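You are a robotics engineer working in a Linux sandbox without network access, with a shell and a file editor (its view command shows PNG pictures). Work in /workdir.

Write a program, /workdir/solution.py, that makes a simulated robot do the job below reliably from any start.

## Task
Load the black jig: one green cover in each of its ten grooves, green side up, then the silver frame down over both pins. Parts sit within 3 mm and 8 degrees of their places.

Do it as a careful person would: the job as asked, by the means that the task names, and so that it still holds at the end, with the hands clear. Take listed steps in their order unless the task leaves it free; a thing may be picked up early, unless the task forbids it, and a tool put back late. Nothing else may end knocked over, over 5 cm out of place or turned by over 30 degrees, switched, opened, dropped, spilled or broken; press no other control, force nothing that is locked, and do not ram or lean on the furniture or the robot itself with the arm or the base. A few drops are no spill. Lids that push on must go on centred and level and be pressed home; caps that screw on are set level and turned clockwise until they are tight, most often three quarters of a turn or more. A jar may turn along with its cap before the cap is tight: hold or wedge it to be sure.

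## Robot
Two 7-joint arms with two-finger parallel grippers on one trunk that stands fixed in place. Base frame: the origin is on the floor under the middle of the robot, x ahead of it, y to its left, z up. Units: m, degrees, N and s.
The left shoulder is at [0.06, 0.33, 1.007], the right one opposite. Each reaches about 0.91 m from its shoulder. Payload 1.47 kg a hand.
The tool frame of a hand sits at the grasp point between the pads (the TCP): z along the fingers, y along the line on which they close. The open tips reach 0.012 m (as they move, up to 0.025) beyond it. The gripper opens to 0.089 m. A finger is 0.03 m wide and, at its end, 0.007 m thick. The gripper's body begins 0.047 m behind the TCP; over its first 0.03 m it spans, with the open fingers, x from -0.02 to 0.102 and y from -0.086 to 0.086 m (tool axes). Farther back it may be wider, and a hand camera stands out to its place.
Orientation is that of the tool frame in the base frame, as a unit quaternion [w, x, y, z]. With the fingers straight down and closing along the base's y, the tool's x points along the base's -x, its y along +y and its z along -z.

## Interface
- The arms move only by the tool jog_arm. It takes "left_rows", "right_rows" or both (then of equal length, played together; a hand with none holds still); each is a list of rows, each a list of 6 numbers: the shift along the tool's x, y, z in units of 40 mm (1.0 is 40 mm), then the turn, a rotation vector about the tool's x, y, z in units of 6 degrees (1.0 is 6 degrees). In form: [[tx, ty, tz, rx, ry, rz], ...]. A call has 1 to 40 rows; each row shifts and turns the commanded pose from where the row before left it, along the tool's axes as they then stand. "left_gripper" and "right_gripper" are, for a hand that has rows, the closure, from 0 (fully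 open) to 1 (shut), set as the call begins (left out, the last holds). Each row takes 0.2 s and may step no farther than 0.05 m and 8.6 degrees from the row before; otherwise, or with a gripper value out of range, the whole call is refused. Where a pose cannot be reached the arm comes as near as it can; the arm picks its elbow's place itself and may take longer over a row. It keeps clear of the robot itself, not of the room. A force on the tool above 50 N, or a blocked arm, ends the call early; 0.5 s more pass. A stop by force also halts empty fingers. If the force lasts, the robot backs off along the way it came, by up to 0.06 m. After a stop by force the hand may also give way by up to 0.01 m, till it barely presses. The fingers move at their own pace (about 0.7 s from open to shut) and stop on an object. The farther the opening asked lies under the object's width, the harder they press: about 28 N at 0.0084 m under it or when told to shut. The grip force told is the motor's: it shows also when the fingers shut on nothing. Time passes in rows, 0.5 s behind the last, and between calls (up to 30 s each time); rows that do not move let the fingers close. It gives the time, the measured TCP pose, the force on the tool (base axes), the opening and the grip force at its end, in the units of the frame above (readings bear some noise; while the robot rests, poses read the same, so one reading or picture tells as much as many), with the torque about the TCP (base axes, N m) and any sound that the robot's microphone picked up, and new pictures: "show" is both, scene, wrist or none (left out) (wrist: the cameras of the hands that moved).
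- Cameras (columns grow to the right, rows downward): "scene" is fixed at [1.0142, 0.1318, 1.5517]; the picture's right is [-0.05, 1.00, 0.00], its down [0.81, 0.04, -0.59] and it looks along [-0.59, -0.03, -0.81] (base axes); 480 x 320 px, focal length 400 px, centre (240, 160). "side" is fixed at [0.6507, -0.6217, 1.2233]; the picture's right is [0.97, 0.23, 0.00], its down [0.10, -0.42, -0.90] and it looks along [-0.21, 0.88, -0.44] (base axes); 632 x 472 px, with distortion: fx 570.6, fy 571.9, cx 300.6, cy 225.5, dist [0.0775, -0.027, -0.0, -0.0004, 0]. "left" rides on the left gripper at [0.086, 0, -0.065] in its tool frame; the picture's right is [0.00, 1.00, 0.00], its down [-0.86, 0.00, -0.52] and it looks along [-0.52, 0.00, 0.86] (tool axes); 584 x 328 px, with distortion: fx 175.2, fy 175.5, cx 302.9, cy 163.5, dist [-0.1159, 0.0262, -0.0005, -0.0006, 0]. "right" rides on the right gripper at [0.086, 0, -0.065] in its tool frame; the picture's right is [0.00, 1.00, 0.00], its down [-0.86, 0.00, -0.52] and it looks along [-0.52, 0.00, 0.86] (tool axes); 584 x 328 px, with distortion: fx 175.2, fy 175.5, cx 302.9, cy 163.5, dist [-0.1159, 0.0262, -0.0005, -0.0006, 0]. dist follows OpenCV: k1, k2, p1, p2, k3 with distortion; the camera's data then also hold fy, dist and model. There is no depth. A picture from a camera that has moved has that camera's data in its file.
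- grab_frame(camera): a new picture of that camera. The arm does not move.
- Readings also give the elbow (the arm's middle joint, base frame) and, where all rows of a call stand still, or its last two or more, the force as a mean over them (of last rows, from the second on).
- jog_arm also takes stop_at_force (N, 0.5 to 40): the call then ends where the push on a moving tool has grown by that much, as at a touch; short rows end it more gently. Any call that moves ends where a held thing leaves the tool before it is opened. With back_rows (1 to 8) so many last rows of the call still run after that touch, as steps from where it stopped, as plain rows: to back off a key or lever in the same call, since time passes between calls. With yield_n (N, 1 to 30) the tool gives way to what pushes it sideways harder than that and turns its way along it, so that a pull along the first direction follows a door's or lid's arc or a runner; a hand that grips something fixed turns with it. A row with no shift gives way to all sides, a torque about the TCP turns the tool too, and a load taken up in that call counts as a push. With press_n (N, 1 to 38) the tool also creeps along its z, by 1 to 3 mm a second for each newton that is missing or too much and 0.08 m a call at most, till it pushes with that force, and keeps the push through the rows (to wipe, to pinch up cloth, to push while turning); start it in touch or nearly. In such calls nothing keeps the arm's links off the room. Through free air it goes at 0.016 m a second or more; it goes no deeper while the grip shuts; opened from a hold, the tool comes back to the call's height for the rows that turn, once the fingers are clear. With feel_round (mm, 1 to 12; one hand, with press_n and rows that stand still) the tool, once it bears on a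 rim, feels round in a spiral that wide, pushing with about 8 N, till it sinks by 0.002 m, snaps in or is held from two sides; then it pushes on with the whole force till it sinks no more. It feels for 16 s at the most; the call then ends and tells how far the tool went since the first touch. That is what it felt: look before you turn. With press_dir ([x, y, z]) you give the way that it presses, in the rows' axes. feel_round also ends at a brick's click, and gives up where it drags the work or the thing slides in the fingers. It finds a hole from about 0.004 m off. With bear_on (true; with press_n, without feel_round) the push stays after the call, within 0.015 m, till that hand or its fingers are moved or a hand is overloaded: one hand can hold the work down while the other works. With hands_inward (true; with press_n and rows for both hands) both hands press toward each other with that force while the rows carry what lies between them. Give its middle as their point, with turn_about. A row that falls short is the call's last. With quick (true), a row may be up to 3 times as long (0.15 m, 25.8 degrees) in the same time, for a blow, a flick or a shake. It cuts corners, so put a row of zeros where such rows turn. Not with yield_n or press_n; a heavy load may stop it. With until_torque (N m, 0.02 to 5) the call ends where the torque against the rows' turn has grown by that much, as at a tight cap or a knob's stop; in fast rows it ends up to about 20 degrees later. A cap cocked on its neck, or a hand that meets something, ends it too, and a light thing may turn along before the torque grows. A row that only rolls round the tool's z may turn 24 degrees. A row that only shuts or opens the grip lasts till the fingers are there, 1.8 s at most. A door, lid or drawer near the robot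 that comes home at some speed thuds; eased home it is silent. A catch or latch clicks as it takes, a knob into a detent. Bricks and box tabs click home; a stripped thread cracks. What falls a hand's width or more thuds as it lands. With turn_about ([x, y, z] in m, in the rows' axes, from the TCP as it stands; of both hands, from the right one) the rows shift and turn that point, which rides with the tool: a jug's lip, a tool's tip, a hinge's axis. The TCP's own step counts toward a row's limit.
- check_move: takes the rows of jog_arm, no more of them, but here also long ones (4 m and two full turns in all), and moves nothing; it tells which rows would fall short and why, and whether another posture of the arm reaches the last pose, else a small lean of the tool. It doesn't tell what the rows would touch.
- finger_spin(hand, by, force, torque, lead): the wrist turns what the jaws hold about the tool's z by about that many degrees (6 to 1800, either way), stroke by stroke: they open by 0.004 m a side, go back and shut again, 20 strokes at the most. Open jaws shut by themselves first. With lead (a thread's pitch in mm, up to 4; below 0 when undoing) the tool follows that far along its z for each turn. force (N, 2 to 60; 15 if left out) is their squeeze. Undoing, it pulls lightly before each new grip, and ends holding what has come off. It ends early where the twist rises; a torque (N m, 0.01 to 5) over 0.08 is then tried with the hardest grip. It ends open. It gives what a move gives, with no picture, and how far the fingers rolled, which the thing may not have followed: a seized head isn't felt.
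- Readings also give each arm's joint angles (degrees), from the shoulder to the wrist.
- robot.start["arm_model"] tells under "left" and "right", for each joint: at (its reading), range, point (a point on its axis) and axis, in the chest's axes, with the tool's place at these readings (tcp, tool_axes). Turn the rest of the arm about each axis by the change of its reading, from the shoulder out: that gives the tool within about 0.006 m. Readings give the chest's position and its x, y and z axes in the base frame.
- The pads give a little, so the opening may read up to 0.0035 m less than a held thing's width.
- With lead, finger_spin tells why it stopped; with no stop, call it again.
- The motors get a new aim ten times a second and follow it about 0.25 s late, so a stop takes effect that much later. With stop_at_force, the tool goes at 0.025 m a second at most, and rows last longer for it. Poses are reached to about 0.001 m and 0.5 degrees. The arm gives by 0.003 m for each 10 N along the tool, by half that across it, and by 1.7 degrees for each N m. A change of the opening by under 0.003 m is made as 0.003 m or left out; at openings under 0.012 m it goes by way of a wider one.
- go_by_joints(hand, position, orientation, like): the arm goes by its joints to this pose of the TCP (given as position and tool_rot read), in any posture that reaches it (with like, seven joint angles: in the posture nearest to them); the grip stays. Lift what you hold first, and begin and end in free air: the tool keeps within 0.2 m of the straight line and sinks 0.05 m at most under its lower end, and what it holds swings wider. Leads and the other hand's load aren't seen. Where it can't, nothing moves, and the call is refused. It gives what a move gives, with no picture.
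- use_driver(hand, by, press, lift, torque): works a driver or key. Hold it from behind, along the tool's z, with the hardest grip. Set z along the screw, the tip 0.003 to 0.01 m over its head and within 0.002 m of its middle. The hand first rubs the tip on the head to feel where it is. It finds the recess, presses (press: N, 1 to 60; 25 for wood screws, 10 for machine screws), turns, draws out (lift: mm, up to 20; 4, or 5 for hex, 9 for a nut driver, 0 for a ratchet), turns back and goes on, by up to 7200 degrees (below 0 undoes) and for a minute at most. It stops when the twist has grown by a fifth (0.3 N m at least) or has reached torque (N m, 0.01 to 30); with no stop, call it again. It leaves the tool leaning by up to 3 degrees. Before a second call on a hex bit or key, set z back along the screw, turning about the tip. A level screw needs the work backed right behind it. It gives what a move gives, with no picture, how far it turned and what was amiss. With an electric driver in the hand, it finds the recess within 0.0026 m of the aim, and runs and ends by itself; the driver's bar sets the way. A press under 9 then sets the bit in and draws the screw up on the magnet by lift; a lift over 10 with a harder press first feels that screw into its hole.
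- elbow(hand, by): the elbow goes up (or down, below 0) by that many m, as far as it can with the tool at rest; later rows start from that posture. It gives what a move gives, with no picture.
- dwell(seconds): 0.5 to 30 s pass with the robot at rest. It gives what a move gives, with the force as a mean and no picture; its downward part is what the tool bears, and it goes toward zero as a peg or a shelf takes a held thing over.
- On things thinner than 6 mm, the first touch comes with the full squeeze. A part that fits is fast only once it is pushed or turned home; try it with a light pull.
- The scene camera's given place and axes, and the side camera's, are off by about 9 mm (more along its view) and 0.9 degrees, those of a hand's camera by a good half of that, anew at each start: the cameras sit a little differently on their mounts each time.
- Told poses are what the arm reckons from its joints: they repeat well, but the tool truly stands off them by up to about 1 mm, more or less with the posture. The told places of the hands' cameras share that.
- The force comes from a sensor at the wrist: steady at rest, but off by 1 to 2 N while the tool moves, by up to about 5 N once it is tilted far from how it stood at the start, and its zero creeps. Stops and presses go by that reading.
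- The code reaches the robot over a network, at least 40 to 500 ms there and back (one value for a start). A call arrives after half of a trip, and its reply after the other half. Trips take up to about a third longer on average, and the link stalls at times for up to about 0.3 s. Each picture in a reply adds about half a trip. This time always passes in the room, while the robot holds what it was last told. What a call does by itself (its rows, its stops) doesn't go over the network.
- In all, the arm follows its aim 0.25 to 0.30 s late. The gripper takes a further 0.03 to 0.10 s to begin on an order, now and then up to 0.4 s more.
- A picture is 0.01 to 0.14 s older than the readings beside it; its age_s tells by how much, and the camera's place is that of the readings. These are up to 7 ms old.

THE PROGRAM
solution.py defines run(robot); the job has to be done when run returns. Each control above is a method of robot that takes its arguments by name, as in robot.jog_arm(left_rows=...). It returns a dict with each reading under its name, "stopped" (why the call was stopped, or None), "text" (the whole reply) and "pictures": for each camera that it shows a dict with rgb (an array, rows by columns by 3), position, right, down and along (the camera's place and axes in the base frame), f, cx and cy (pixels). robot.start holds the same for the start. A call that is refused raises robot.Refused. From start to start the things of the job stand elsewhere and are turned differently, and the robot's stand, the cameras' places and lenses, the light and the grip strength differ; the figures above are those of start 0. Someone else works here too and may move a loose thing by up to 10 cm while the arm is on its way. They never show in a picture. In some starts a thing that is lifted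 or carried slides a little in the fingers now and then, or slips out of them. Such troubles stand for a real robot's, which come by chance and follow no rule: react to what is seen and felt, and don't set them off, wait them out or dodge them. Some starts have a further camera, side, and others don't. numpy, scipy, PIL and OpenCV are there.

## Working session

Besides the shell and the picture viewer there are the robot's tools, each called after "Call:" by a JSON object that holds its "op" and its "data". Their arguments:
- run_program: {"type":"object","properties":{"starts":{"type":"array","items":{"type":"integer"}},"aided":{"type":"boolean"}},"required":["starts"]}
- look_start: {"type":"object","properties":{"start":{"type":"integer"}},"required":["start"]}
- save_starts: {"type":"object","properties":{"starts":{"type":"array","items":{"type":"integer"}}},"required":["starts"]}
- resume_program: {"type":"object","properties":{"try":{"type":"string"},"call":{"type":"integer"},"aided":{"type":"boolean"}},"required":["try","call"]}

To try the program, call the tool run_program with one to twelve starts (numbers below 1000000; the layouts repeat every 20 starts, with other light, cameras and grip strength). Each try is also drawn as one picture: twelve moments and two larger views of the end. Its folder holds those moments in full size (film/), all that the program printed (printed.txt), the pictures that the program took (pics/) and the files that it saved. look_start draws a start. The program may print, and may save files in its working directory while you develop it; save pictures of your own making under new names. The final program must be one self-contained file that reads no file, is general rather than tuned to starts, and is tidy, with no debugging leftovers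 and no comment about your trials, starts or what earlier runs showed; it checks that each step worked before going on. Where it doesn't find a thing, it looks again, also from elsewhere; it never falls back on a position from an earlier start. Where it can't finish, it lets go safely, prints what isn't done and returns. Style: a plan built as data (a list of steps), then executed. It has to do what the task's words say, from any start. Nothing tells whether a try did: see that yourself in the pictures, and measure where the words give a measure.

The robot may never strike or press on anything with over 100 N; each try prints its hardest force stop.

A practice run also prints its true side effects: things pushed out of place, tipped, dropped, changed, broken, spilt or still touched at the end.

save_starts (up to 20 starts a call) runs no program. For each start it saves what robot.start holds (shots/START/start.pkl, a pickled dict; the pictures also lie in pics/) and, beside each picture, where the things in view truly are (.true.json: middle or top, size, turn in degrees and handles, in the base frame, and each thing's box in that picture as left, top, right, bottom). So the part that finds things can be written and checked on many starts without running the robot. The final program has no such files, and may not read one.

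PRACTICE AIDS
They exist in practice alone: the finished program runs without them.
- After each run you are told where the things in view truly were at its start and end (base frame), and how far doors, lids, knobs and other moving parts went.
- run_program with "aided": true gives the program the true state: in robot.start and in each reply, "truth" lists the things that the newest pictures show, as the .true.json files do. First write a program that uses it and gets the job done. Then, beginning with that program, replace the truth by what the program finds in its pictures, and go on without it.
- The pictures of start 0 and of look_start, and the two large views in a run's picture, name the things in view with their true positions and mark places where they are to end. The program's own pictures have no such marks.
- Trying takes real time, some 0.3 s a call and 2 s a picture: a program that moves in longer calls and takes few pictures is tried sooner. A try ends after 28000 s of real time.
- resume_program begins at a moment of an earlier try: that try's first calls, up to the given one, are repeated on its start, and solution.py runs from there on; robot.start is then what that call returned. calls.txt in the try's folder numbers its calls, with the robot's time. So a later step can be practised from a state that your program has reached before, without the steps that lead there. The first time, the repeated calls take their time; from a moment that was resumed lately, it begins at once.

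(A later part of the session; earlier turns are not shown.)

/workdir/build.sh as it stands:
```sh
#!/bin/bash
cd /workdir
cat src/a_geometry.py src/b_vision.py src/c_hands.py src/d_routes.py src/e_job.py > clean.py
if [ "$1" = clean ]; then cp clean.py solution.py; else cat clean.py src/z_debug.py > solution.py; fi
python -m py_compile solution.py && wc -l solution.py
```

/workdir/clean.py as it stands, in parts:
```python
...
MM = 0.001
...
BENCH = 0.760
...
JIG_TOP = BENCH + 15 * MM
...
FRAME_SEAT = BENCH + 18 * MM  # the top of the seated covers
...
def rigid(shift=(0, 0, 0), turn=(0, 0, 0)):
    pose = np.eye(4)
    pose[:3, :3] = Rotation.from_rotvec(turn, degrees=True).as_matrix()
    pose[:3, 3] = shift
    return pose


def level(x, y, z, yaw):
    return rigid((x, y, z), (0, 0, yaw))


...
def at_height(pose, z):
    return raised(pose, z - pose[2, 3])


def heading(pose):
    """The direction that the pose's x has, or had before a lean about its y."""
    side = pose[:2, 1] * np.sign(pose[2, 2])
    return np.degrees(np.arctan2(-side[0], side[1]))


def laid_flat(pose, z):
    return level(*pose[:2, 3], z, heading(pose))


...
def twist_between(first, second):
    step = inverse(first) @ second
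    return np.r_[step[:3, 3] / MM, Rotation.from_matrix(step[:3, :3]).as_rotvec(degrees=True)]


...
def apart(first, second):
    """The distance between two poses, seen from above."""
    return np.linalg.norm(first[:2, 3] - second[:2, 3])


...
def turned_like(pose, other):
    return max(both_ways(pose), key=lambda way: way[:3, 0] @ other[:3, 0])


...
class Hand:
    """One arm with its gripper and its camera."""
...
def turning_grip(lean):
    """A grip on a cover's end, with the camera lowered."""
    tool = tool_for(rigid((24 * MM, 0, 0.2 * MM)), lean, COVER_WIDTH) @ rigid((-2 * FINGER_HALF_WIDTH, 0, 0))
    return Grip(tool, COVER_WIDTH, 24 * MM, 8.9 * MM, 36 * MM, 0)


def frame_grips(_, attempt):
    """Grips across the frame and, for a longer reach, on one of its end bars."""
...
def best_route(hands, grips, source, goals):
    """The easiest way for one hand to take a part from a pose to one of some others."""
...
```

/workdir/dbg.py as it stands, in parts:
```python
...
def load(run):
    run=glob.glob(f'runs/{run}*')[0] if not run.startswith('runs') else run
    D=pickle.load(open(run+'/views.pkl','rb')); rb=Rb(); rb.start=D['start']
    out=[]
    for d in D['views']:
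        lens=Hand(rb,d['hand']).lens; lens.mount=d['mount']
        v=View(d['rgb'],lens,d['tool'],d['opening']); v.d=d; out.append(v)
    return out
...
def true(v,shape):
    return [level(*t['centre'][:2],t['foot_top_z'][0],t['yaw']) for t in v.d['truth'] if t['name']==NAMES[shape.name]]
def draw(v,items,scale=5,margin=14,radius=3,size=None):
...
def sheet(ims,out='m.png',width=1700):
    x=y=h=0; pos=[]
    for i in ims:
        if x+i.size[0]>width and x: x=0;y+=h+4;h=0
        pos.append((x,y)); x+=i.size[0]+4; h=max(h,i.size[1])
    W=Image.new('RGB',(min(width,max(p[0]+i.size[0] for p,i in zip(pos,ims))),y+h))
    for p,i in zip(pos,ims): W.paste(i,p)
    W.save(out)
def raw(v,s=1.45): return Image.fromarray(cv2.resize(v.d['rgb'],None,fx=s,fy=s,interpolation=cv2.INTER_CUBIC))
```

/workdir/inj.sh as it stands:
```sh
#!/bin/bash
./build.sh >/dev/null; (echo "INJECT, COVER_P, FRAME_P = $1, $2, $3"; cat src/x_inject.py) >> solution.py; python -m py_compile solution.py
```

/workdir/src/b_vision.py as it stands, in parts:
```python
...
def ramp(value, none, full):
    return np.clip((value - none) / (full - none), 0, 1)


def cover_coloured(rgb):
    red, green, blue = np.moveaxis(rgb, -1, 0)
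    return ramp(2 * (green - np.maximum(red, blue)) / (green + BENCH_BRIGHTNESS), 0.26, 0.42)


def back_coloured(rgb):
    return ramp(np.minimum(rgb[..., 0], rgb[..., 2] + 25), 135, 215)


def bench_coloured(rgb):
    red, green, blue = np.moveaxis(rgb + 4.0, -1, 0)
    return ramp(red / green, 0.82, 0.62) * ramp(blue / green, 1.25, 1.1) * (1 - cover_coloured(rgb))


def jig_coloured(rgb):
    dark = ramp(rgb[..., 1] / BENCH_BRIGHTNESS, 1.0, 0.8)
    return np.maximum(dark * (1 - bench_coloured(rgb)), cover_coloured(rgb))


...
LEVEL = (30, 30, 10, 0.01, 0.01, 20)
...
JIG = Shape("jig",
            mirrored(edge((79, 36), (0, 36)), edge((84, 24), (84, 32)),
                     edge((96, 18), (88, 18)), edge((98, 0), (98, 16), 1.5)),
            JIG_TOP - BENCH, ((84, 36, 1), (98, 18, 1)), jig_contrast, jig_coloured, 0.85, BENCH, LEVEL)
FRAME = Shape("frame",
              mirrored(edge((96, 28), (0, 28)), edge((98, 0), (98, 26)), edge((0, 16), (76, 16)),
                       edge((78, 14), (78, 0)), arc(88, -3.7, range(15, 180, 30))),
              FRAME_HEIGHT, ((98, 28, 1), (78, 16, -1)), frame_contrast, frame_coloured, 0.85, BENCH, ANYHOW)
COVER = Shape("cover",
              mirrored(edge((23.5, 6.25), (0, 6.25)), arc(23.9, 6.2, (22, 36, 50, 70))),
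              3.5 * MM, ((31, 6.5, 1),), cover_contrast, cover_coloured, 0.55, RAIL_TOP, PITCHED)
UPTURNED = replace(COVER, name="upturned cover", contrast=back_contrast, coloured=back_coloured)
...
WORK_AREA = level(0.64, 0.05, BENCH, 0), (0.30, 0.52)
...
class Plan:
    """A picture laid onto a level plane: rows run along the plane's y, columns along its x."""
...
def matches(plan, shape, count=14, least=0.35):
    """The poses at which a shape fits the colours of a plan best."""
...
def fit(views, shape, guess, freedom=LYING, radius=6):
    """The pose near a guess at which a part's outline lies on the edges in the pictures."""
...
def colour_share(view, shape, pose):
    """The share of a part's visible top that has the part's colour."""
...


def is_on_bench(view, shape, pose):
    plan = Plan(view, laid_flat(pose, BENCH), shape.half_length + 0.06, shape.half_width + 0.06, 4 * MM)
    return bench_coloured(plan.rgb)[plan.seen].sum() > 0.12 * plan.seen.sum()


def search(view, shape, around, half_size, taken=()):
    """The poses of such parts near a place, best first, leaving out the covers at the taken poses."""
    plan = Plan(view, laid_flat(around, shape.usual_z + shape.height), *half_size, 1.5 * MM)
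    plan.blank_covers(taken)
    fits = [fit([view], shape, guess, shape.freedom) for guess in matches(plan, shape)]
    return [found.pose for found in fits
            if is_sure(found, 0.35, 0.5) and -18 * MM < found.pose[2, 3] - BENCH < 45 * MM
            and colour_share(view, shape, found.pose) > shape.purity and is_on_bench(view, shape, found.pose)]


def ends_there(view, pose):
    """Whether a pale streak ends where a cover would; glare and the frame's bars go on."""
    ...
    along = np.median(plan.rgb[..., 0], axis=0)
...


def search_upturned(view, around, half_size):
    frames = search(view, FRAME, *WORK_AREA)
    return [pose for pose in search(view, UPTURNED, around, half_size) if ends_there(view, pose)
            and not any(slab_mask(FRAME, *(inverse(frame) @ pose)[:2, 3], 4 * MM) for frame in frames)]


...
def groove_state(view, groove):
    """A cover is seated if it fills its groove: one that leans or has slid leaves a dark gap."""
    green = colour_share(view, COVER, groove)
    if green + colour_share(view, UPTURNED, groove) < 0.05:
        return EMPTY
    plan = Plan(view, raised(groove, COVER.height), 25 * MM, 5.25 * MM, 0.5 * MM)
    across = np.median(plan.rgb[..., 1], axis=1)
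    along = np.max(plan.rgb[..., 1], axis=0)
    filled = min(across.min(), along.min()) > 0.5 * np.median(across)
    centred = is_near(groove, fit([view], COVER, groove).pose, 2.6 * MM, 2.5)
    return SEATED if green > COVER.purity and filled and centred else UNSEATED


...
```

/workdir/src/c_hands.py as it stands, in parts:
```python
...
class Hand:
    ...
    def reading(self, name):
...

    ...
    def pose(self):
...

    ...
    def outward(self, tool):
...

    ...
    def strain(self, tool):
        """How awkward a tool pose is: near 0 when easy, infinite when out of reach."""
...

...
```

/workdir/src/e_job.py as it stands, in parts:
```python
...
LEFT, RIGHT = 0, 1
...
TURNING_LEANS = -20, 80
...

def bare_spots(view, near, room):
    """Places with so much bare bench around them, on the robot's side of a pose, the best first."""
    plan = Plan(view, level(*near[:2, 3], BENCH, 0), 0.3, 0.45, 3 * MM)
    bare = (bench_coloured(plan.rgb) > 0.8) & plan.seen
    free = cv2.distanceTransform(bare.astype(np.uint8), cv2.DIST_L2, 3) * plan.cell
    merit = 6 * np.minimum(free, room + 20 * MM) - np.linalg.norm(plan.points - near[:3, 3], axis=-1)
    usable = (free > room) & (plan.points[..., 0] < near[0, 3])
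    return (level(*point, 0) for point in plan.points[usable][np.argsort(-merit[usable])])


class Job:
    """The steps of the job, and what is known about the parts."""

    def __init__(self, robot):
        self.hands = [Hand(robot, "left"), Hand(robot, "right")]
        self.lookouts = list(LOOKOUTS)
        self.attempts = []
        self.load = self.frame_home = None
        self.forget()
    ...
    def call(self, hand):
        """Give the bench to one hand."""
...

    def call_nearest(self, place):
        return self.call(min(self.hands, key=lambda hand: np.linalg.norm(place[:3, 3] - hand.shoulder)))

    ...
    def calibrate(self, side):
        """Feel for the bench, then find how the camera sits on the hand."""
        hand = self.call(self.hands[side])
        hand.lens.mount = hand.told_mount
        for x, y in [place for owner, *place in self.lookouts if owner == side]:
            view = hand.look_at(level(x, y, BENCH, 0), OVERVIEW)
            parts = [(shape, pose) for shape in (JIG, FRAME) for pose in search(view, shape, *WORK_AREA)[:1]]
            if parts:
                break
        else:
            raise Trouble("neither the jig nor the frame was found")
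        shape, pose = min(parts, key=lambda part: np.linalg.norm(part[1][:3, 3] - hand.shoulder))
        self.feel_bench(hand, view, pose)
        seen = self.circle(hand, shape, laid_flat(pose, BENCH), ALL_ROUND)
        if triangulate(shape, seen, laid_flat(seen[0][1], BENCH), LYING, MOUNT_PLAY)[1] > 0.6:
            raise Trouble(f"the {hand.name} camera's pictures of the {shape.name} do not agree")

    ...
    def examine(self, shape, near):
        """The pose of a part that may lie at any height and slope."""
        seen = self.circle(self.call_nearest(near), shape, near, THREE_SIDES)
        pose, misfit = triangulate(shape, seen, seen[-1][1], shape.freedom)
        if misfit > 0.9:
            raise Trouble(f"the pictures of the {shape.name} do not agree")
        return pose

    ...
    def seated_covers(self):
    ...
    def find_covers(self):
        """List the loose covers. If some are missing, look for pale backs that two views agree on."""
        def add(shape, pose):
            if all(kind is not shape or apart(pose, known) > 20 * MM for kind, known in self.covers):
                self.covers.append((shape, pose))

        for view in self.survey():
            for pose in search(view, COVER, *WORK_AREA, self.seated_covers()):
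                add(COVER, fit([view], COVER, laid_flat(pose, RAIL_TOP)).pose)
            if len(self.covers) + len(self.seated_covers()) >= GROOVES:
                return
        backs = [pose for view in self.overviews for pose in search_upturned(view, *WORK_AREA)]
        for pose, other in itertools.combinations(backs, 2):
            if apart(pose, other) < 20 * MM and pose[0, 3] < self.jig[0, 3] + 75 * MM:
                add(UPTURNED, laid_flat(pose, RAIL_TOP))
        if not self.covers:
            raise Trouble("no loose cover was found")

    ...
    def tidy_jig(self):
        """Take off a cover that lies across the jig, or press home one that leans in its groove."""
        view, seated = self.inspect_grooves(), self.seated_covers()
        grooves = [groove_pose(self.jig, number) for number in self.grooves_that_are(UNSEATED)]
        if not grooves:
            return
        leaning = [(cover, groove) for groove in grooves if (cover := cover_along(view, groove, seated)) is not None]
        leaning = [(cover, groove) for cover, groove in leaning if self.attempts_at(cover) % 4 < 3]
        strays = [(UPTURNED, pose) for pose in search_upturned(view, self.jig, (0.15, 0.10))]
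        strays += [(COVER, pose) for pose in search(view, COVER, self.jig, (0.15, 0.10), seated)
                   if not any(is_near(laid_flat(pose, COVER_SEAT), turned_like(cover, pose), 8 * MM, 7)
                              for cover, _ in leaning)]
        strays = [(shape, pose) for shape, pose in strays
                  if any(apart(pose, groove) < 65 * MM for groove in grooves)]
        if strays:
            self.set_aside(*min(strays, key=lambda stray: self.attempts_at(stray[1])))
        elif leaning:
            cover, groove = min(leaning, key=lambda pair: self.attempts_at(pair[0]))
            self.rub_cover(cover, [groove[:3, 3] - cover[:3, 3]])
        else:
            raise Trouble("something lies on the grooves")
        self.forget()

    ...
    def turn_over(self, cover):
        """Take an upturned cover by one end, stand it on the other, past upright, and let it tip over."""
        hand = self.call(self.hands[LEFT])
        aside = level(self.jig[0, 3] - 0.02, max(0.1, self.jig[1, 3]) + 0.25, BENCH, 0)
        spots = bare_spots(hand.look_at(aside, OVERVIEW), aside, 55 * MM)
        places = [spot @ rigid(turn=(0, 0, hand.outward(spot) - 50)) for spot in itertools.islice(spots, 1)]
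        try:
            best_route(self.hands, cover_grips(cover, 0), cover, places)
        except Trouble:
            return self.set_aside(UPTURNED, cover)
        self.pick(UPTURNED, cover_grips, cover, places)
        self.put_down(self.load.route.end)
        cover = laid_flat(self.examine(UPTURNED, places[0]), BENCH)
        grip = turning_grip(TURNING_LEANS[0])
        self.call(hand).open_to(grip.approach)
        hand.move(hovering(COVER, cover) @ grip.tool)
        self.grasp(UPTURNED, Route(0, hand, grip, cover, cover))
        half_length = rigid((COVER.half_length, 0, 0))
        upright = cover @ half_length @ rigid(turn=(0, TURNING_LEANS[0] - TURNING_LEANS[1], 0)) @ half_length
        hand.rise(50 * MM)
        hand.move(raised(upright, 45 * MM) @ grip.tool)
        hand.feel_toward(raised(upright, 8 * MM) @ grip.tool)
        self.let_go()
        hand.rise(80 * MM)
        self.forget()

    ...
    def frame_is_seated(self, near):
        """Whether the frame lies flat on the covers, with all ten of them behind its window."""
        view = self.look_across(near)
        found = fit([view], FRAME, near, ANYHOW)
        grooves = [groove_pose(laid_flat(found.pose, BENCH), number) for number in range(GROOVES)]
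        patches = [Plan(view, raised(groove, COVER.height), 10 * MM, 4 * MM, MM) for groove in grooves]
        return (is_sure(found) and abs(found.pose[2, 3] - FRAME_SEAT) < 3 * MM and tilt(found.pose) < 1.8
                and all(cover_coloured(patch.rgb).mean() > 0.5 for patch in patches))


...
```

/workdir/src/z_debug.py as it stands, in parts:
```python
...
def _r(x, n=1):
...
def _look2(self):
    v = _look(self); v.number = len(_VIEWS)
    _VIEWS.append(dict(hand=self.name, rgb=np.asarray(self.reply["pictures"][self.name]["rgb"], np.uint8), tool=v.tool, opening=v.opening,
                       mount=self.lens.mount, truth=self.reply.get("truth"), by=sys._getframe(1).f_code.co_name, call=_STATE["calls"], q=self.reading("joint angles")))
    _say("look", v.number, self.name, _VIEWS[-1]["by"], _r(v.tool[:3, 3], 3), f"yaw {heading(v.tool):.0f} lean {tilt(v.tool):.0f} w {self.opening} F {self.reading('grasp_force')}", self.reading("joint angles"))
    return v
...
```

```bash
cd /workdir && grep -E "TROUBLE|TRI|STOP|DO |MOVED|SOUND" runs/017_start35/debug.txt | cut -c1-160 | tail -14; echo; grep -B5 -m1 TROUBLE runs/017_start34/debug.txt | cut -c1-200; grep -B4 "jig is not" runs/017_start34/debug.txt | cut -c1-200; grep -c . runs/017_start34/calls.txt; sed -n '118,126p' runs/017_start34/calls.txt | cut -c1-200
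```

```text
[379s c170] DO pick cover  [0.536, 0.563, 0.76] 
[385s c173] DO examine cover [0.536, 0.563, 0.76]
[398s c180] TRI cover 3 [-0.0, 0.0, -0.0] [-0.0, 0.0, -0.0] misfit 0.21 [0.537, 0.5628, 0.7592] -34.3 tilt 0.6 err [1.0, -0.2, -0.8] -0.3 tilt 0
[415s c187] DO put_down [0.539, 0.44, 0.76]
[426s c191] DO examine cover [0.539, 0.44, 0.76]
[438s c198] TRI cover 3 [-0.0, -0.0, -0.0] [-0.0, -0.0, -0.0] misfit 0.2 [0.5388, 0.4405, 0.7594] -37.6 tilt 0.7 err [0.8, -0.5, -0.6] -0.6 tilt 0
[493s c223] DO turn_over [0.525, 0.438, 0.76]
[496s c225] DO pick upturned cover  [0.525, 0.438, 0.76] 
[501s c228] DO examine upturned cover [0.525, 0.438, 0.76]
[514s c235] TRI upturned cover 3 [-0.0, -0.0, -0.0] [-0.0, -0.0, 0.0] misfit 0.55 [0.5261, 0.4377, 0.7579] -24.9 tilt 2.5 err [1.1, -0.3, -2.1] -0.9 tilt 180
[529s c240] DO put_down [0.554, 0.516, 0.76]
[539s c244] DO examine upturned cover [0.554, 0.516, 0.76]
[552s c251] TRI upturned cover 3 [-0.0, -0.0, -0.0] [-0.0, -0.0, 0.0] misfit 0.68 [0.554, 0.5164, 0.7577] -29.7 tilt 1.8 err [1.0, -0.6, -4.3] -0.7 tilt 178
[569s c257] STOP left [0.5707, 0.5076, 0.7882] tip 0.7592 [0.3, -0.5, 0.4] 0.0133 stopped in row 4 (left hand): the held thing left the tool; the commanded pose

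[277s c130] DO examine upturned cover [0.702, 0.531, 0.76]
[282s c133] look 35 left look_at [0.703, 0.53, 0.824] yaw -48 lean 14 w 0.0888 F 0.1 [-47.0, 52.2, 38.9, 76.9, -21.1, 54.6, -57.9]
[286s c135] look 36 left look_at [0.679, 0.522, 0.825] yaw 22 lean 20 w 0.0888 F 0.1 [-31.0, 33.4, 14.9, 103.9, -21.1, 24.7, 20.2]
[289s c137] look 37 left look_at [0.703, 0.531, 0.824] yaw 82 lean 14 w 0.0888 F 0.0 [-11.3, 45.4, -3.5, 76.9, -13.3, 53.6, 76.3]
[289s c137] TRI upturned cover 3 [-0.0, 0.0, -0.0] [-0.0, 0.0, -0.0] misfit 0.77 [0.7026, 0.5302, 0.7601] -32.6 tilt 1.7 err [0.6, -0.8, 0.1] 0.4 tilt 180
[297s c141] TROUBLE the left hand did not get where it was sent
[335s c161] look 44 left look_at [0.644, 0.528, 1.015] yaw 0 lean 24 w 0.0888 F 0.0 [-65.3, 16.6, 49.1, 103.1, -6.6, 43.4, -15.9]
[339s c163] look 45 left look_at [0.459, 0.28, 0.95] yaw 0 lean 24 w 0.0888 F 0.1 [-43.4, -41.0, 51.3, 151.2, 46.5, 40.1, -25.4]
[347s c166] look 46 right look_at [0.452, -0.216, 0.824] yaw 90 lean 18 w 0.0888 F 0.0 [-18.3, 2.2, 28.3, 142.8, 29.5, 35.8, -104.3]
[347s c166]    fit follow_jig jig v 46 [0.4454, -0.1562, 0.76] 0.4 tilt 0.0 moved [-5.71, 5.07, 0.0, 0.0, 0.0, 0.33] s0.05 v1.00 err [-304.6, -336.2, 0.0] -89.6 tilt 0
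[347s c166] TROUBLE the jig is not where it was
166
118 254.3 s jog_arm
119 258.1 s jog_arm
120 259.2 s jog_arm
121 260.3 s jog_arm
122 261.3 s jog_arm
123 262.4 s jog_arm
124 263.4 s jog_arm
125 265.3 s jog_arm
126 266.9 s jog_arm
```

View /workdir/runs/017_start35/film.png

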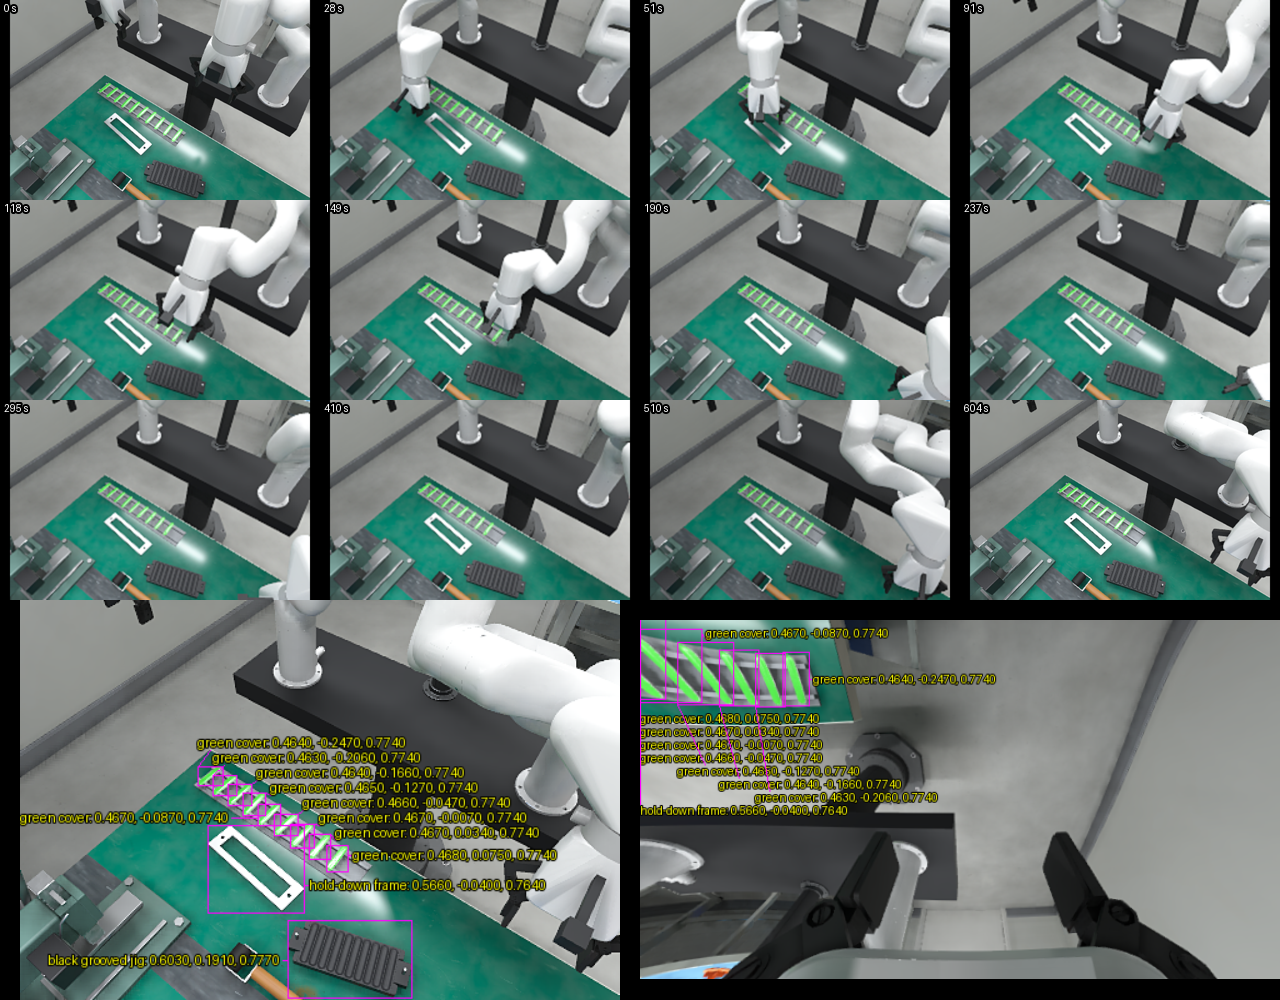

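```bash
cd /workdir && python - <<'E'
def rep(a,b,cnt=1):
    global s
    assert s.count(a)==cnt,(a,s.count(a)); s=s.replace(a,b)
p='src/b_vision.py'; s=open(p).read()
a=s.index('def is_on_bench('); b=s.index('def search(view,')
s=s[:a]+s[b:]
rep(''' > shape.purity and is_on_bench(view, shape, found.pose)]''',''' > shape.purity]


def bare_bench(view, around, half_size):
    """Points of the bench's plane, and how far bare bench is seen all round each."""
    plan = Plan(view, level(*around[:2, 3], BENCH, 0), *half_size, 3 * MM)
    bare = (bench_coloured(plan.rgb) > 0.8) & plan.seen
    return plan.points, cv2.distanceTransform(np.pad(bare, 1).astype(np.uint8), cv2.DIST_L2, 3)[1:-1, 1:-1] * plan.cell


def search_bench(view, shape, taken=()):
    """Search the whole work area, leaving out look-alikes beyond the bench's edges."""
    points, room = bare_bench(view, *WORK_AREA)
    if room.max() < 9 * MM:
        return []
    edges = cv2.convexHull(points[room >= 9 * MM][:, :2].astype(np.float32))
    return [pose for pose in search(view, shape, *WORK_AREA, taken)
            if cv2.pointPolygonTest(edges, tuple(pose[:2, 3]), True) > -15 * MM]


def bare_spots(view, near, needed):
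    """Places with so much bare bench around them, on the robot's side of a pose, the best first."""
    points, room = bare_bench(view, near, (0.3, 0.45))
    merit = 6 * np.minimum(room, needed + 20 * MM) - np.linalg.norm(points - near[:3, 3], axis=-1)
    usable = (room > needed) & (points[..., 0] < near[0, 3])
    return (level(*point, 0) for point in points[usable][np.argsort(-merit[usable])])''')
rep('''def search_upturned(view, around, half_size):
    frames = search(view, FRAME, *WORK_AREA)
    return [pose for pose in search(view, UPTURNED, around, half_size) if ends_there(view, pose)''','''def search_upturned(view):
    frames = search_bench(view, FRAME)
    return [pose for pose in search_bench(view, UPTURNED) if ends_there(view, pose)''')
open(p,'w').write(s)
p='src/e_job.py'; s=open(p).read()
a=s.index('def bare_spots('); b=s.index('class Job:')
s=s[:a]+s[b:]
rep('search(view, shape, *WORK_AREA)','search_bench(view, shape)',2)
rep('search(view, COVER, *WORK_AREA, self.seated_covers())','search_bench(view, COVER, self.seated_covers())')
rep('search_upturned(view, *WORK_AREA)','search_upturned(view)')
rep('search_upturned(view, self.jig, (0.15, 0.10))','search_upturned(view)')
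rep('misfit > 0.9','misfit > 1.4')
rep('''        hand = self.call(self.hands[LEFT])
''','''        hand, grip = self.call(self.hands[LEFT]), turning_grip(TURNING_LEANS[0])
''')
rep('''        places = [spot @ rigid(turn=(0, 0, hand.outward(spot) - 50)) for spot in itertools.islice(spots, 1)]
''','''        places = (spot @ rigid(turn=(0, 0, hand.outward(spot) - turn)) for spot in spots for turn in (55, 75))
        places = list(itertools.islice((place for place in places if hand.strain(place @ grip.tool) < 0.5), 1))
''')
rep('''        grip = turning_grip(TURNING_LEANS[0])
        self.call''','''        self.call''')
open(p,'w').write(s)
p='src/z_debug.py'; s=open(p).read()
rep('''self.reading("joint angles"))
    return v''','''_r(self.reading("joint angles"), 0), "elbow", _r(self.reading("elbow"), 2))
    return v''')
open(p,'w').write(s)
E
./build.sh; cat > t7.py <<'E'
exec(open('dbg.py').read())
import sys,collections
np.set_printoptions(suppress=True,precision=2,linewidth=200)
C=collections.Counter()
for r in sys.argv[1:]:
    vs=load(r); seen=set()
    for n,v in enumerate(vs):
        key=(v.d['hand'],*v.tool[:2,3].round(2))
        if v.tool[2,3]<0.93 or key in seen: continue
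        seen.add(key)
        for shape in (JIG,FRAME):
            T=true(v,shape); P=search_bench(v,shape)
            for p in P:
                if not T or apart(p,T[0])>0.03: print(r,n,shape.name,'FALSE',p[:3,3])
            C[shape.name,bool(T),bool(P)]+=1
            if T and not P: print(r,n,shape.name,'missed',key[0],np.array(key[1:]),T[0][:2,3],len(search(v,shape,*WORK_AREA)))
print(C)
E
python t7.py 016_start33 016_start34 016_start35 017_start34 012_start32 | cut -c1-150
```

```text
1402 solution.py
016_start33 33 frame missed right [ 0.44 -0.02] [0.74 0.06] 0
016_start33 34 jig missed right [ 0.6  -0.24] [0.7 0.3] 0
016_start34 24 jig missed left [0.46 0.28] [0.75 0.18] 1
016_start34 24 frame missed left [0.46 0.28] [ 0.77 -0.08] 0
016_start34 28 jig missed right [ 0.44 -0.02] [0.75 0.18] 0
016_start34 28 frame missed right [ 0.44 -0.02] [ 0.77 -0.08] 0
017_start34 8 frame missed left [0.54 0.14] [ 0.82 -0.09] 0
017_start34 18 frame missed left [0.67 0.43] [ 0.82 -0.09] 0
017_start34 29 frame missed left [0.64 0.4 ] [ 0.82 -0.09] 0
017_start34 38 frame missed left [0.65 0.52] [ 0.82 -0.09] 0
017_start34 44 frame missed left [0.64 0.53] [ 0.82 -0.09] 0
017_start34 45 jig missed left [0.46 0.28] [0.75 0.18] 1
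017_start34 45 frame missed left [0.46 0.28] [ 0.82 -0.09] 0
012_start32 16 frame missed left [0.46 0.28] [ 0.69 -0.26] 0
012_start32 72 jig missed left [0.6  0.02] [0.7  0.03] 0
Counter({('jig', True, True): 26, ('frame', True, True): 21, ('frame', True, False): 10, ('jig', True, False): 5})
```

```bash
cd /workdir && python - <<'E'
exec(open('/workdir/dbg.py').read())
v=load('012_start32')[72]; J=at_height(true(v,JIG)[0],BENCH)
plan = Plan(v, laid_flat(WORK_AREA[0], JIG_TOP), *WORK_AREA[1], 1.5 * MM)
for g in matches(plan,JIG):
    f=fit([v],JIG,g,LEVEL); print(twist_between(J,turned_like(g,J)).round(1),twist_between(J,turned_like(f.pose,J)).round(1),round(f.support,2),round(f.shown,2),round(colour_share(v,JIG,f.pose),2))
sheet([raw(v),draw(v,[(JIG,J)],scale=5)])
E
```

```text
[-1.  0.  0.  0.  0. -0.] [-0.2  1.   2.7  0.  -0.  -0.3] 0.84 1.0 0.74
[   0.5 -265.5    0.     0.     0.   -69. ] [   1.3 -292.5  -25.     0.     0.   -72.5] 0.19 1.0 0.95
[407.  51.   0.   0.   0.  90.] [412.   56.8  -6.    0.    0.   88.8] 0.29 0.84 0.93
[  44. -222.    0.    0.    0.    6.] [  49.4 -224.     6.6    0.    -0.    -0.7] 0.45 0.57 0.63
[413. -87.   0.   0.   0.  87.] [409.2 -86.8  -1.6   0.    0.   83.2] 0.0 1.0 0.69
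[ 404.  -205.5    0.     0.     0.    87. ] [ 401.8 -202.2   -1.2    0.     0.    89.5] 0.06 0.55 0.67
```

View /workdir/m.png

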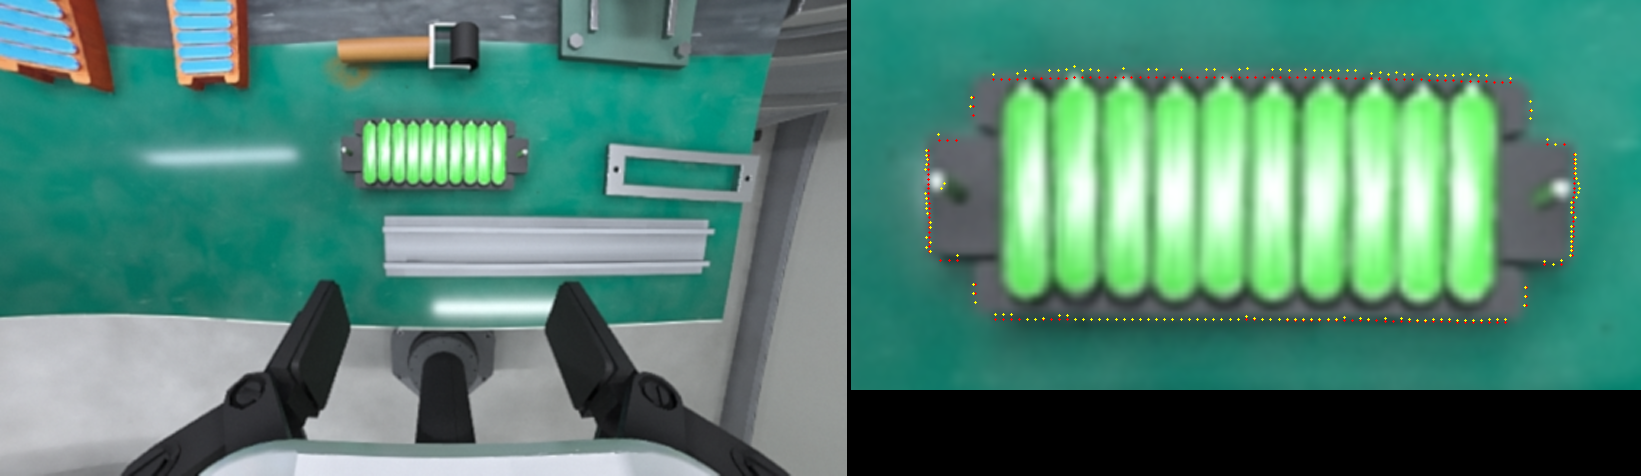

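```bash
cd /workdir && python - <<'E'
def rep(a,b,cnt=1):
    global s
    assert s.count(a)==cnt,(a,s.count(a)); s=s.replace(a,b)
p='src/b_vision.py'; s=open(p).read()
rep('''def back_coloured(''','''def cover_or_glare(rgb):
    return np.maximum(cover_coloured(rgb), ramp(rgb[..., 1], 180, 220))


def back_coloured(''')
rep('''    return np.maximum(dark * (1 - bench_coloured(rgb)), cover_coloured(rgb))''','''    return np.maximum(dark * (1 - bench_coloured(rgb)), cover_coloured(rgb) / 2 + cover_or_glare(rgb) / 2)''')
rep('''jig_coloured, 0.85,''','''jig_coloured, 0.78,''')
rep('green > COVER.purity and filled','green > 0.4 and filled')
open(p,'w').write(s)
p='src/e_job.py'; s=open(p).read()
rep('cover_coloured(patch.rgb)','cover_or_glare(patch.rgb)')
open(p,'w').write(s)
E
./build.sh; python t7.py 016_start35 012_start32 012_start27 012_start24 012_start31 010_start20 010_start25 010_start29 010_start30 010_start26 009_start1 009_start2 009_start8| grep -v "frame missed" | cut -c1-150
cat > t8.py <<'E'
exec(open('clean.py').read())
import pickle, json, glob
class Rb: pass
rng=np.random.default_rng(0)
rb=Rb(); rb.start=pickle.load(open('shots/0/start.pkl','rb')); H=[Hand(rb,'left'),Hand(rb,'right')]
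L={}
for s in range(20):
    T={}
    for f in glob.glob(f'shots/{s}/pics/*.true.json'):
        d=json.load(open(f)); d=d['things'] if isinstance(d,dict) and 'things' in d else d
        for t in d:
            if t['name'] in('black grooved jig','hold-down frame'): T[t['name']]=level(*(t.get('centre') or t.get('middle'))[:2],BENCH,t['yaw'])
    J,F=T['black grooved jig'],T['hold-down frame']
    def ok(J,F):
        try: return best_route(H,frame_grips(F,0),F,[at_height(J,FRAME_SEAT)]).cost
        except Trouble: return np.inf
    def jit(P):
        a=rng.uniform(0,7); r=rng.uniform(.04,.1); return level(P[0,3]+r*np.cos(a),P[1,3]+r*np.sin(a),BENCH,heading(P)+rng.uniform(-8,8))
    print(s,J[:2,3].round(2),F[:2,3].round(2),round(ok(J,F),1),'frame moved fails',sum(np.isinf(ok(J,jit(F))) for _ in range(20)),'jig moved fails',sum(np.isinf(ok(jit(J),F)) for _ in range(20)))
E
python t8.py
```

```text
1406 solution.py
Counter({('jig', True, True): 38, ('frame', True, True): 35, ('frame', True, False): 3})
0 [0.71 0.22] [ 0.69 -0.02] 1.2 frame moved fails 0 jig moved fails 0
1 [0.62 0.22] [ 0.72 -0.16] 2.6 frame moved fails 0 jig moved fails 0
2 [0.65 0.08] [ 0.67 -0.18] 0.8 frame moved fails 0 jig moved fails 0
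3 [0.75 0.23] [ 0.77 -0.04] 2.5 frame moved fails 0 jig moved fails 0
4 [0.65 0.08] [ 0.68 -0.15] 0.6 frame moved fails 0 jig moved fails 0
5 [0.68 0.1 ] [ 0.7  -0.16] 2.4 frame moved fails 0 jig moved fails 0
6 [0.75 0.18] [ 0.74 -0.04] 2.5 frame moved fails 0 jig moved fails 0
7 [0.65 0.03] [ 0.7  -0.22] 0.6 frame moved fails 0 jig moved fails 0
8 [0.6  0.23] [0.6  0.02] 0.5 frame moved fails 0 jig moved fails 0
9 [0.63 0.22] [ 0.64 -0.05] 0.7 frame moved fails 0 jig moved fails 0
10 [0.65 0.13] [ 0.68 -0.12] 0.9 frame moved fails 0 jig moved fails 0
11 [0.7  0.13] [ 0.7  -0.08] 2.5 frame moved fails 0 jig moved fails 0
12 [0.7  0.03] [ 0.71 -0.2 ] 1.3 frame moved fails 0 jig moved fails 0
13 [0.7 0.3] [0.74 0.06] 2.5 frame moved fails 0 jig moved fails 0
14 [0.75 0.18] [ 0.77 -0.08] 2.9 frame moved fails 0 jig moved fails 0
15 [0.6  0.19] [ 0.57 -0.04] 0.4 frame moved fails 0 jig moved fails 0
16 [0.59 0.  ] [ 0.61 -0.23] 0.3 frame moved fails 0 jig moved fails 0
17 [0.65 0.23] [ 0.67 -0.03] 0.7 frame moved fails 0 jig moved fails 0
18 [0.75 0.13] [ 0.75 -0.12] 2.9 frame moved fails 0 jig moved fails 0
19 [0.65 0.28] [ 0.68 -0.08] 1.2 frame moved fails 0 jig moved fails 0
```

```bash
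cd /workdir && ./inj.sh 3 0.1 0.6 && cat > ev.sh <<'E'
#!/bin/bash
# events of runs
for d in runs/$1*; do echo "== $d"; grep -E "INJECT|LIES|TROUBLE|STOP|DO [^p]|DO put|MOVED|unseated" $d/debug.txt | grep -v "tip 0.7[56][09].*0.01[23]" | cut -c1-${3:-120} | head -${2:-30}; done
E
chmod +x ev.sh
```

```text
(no output)
```

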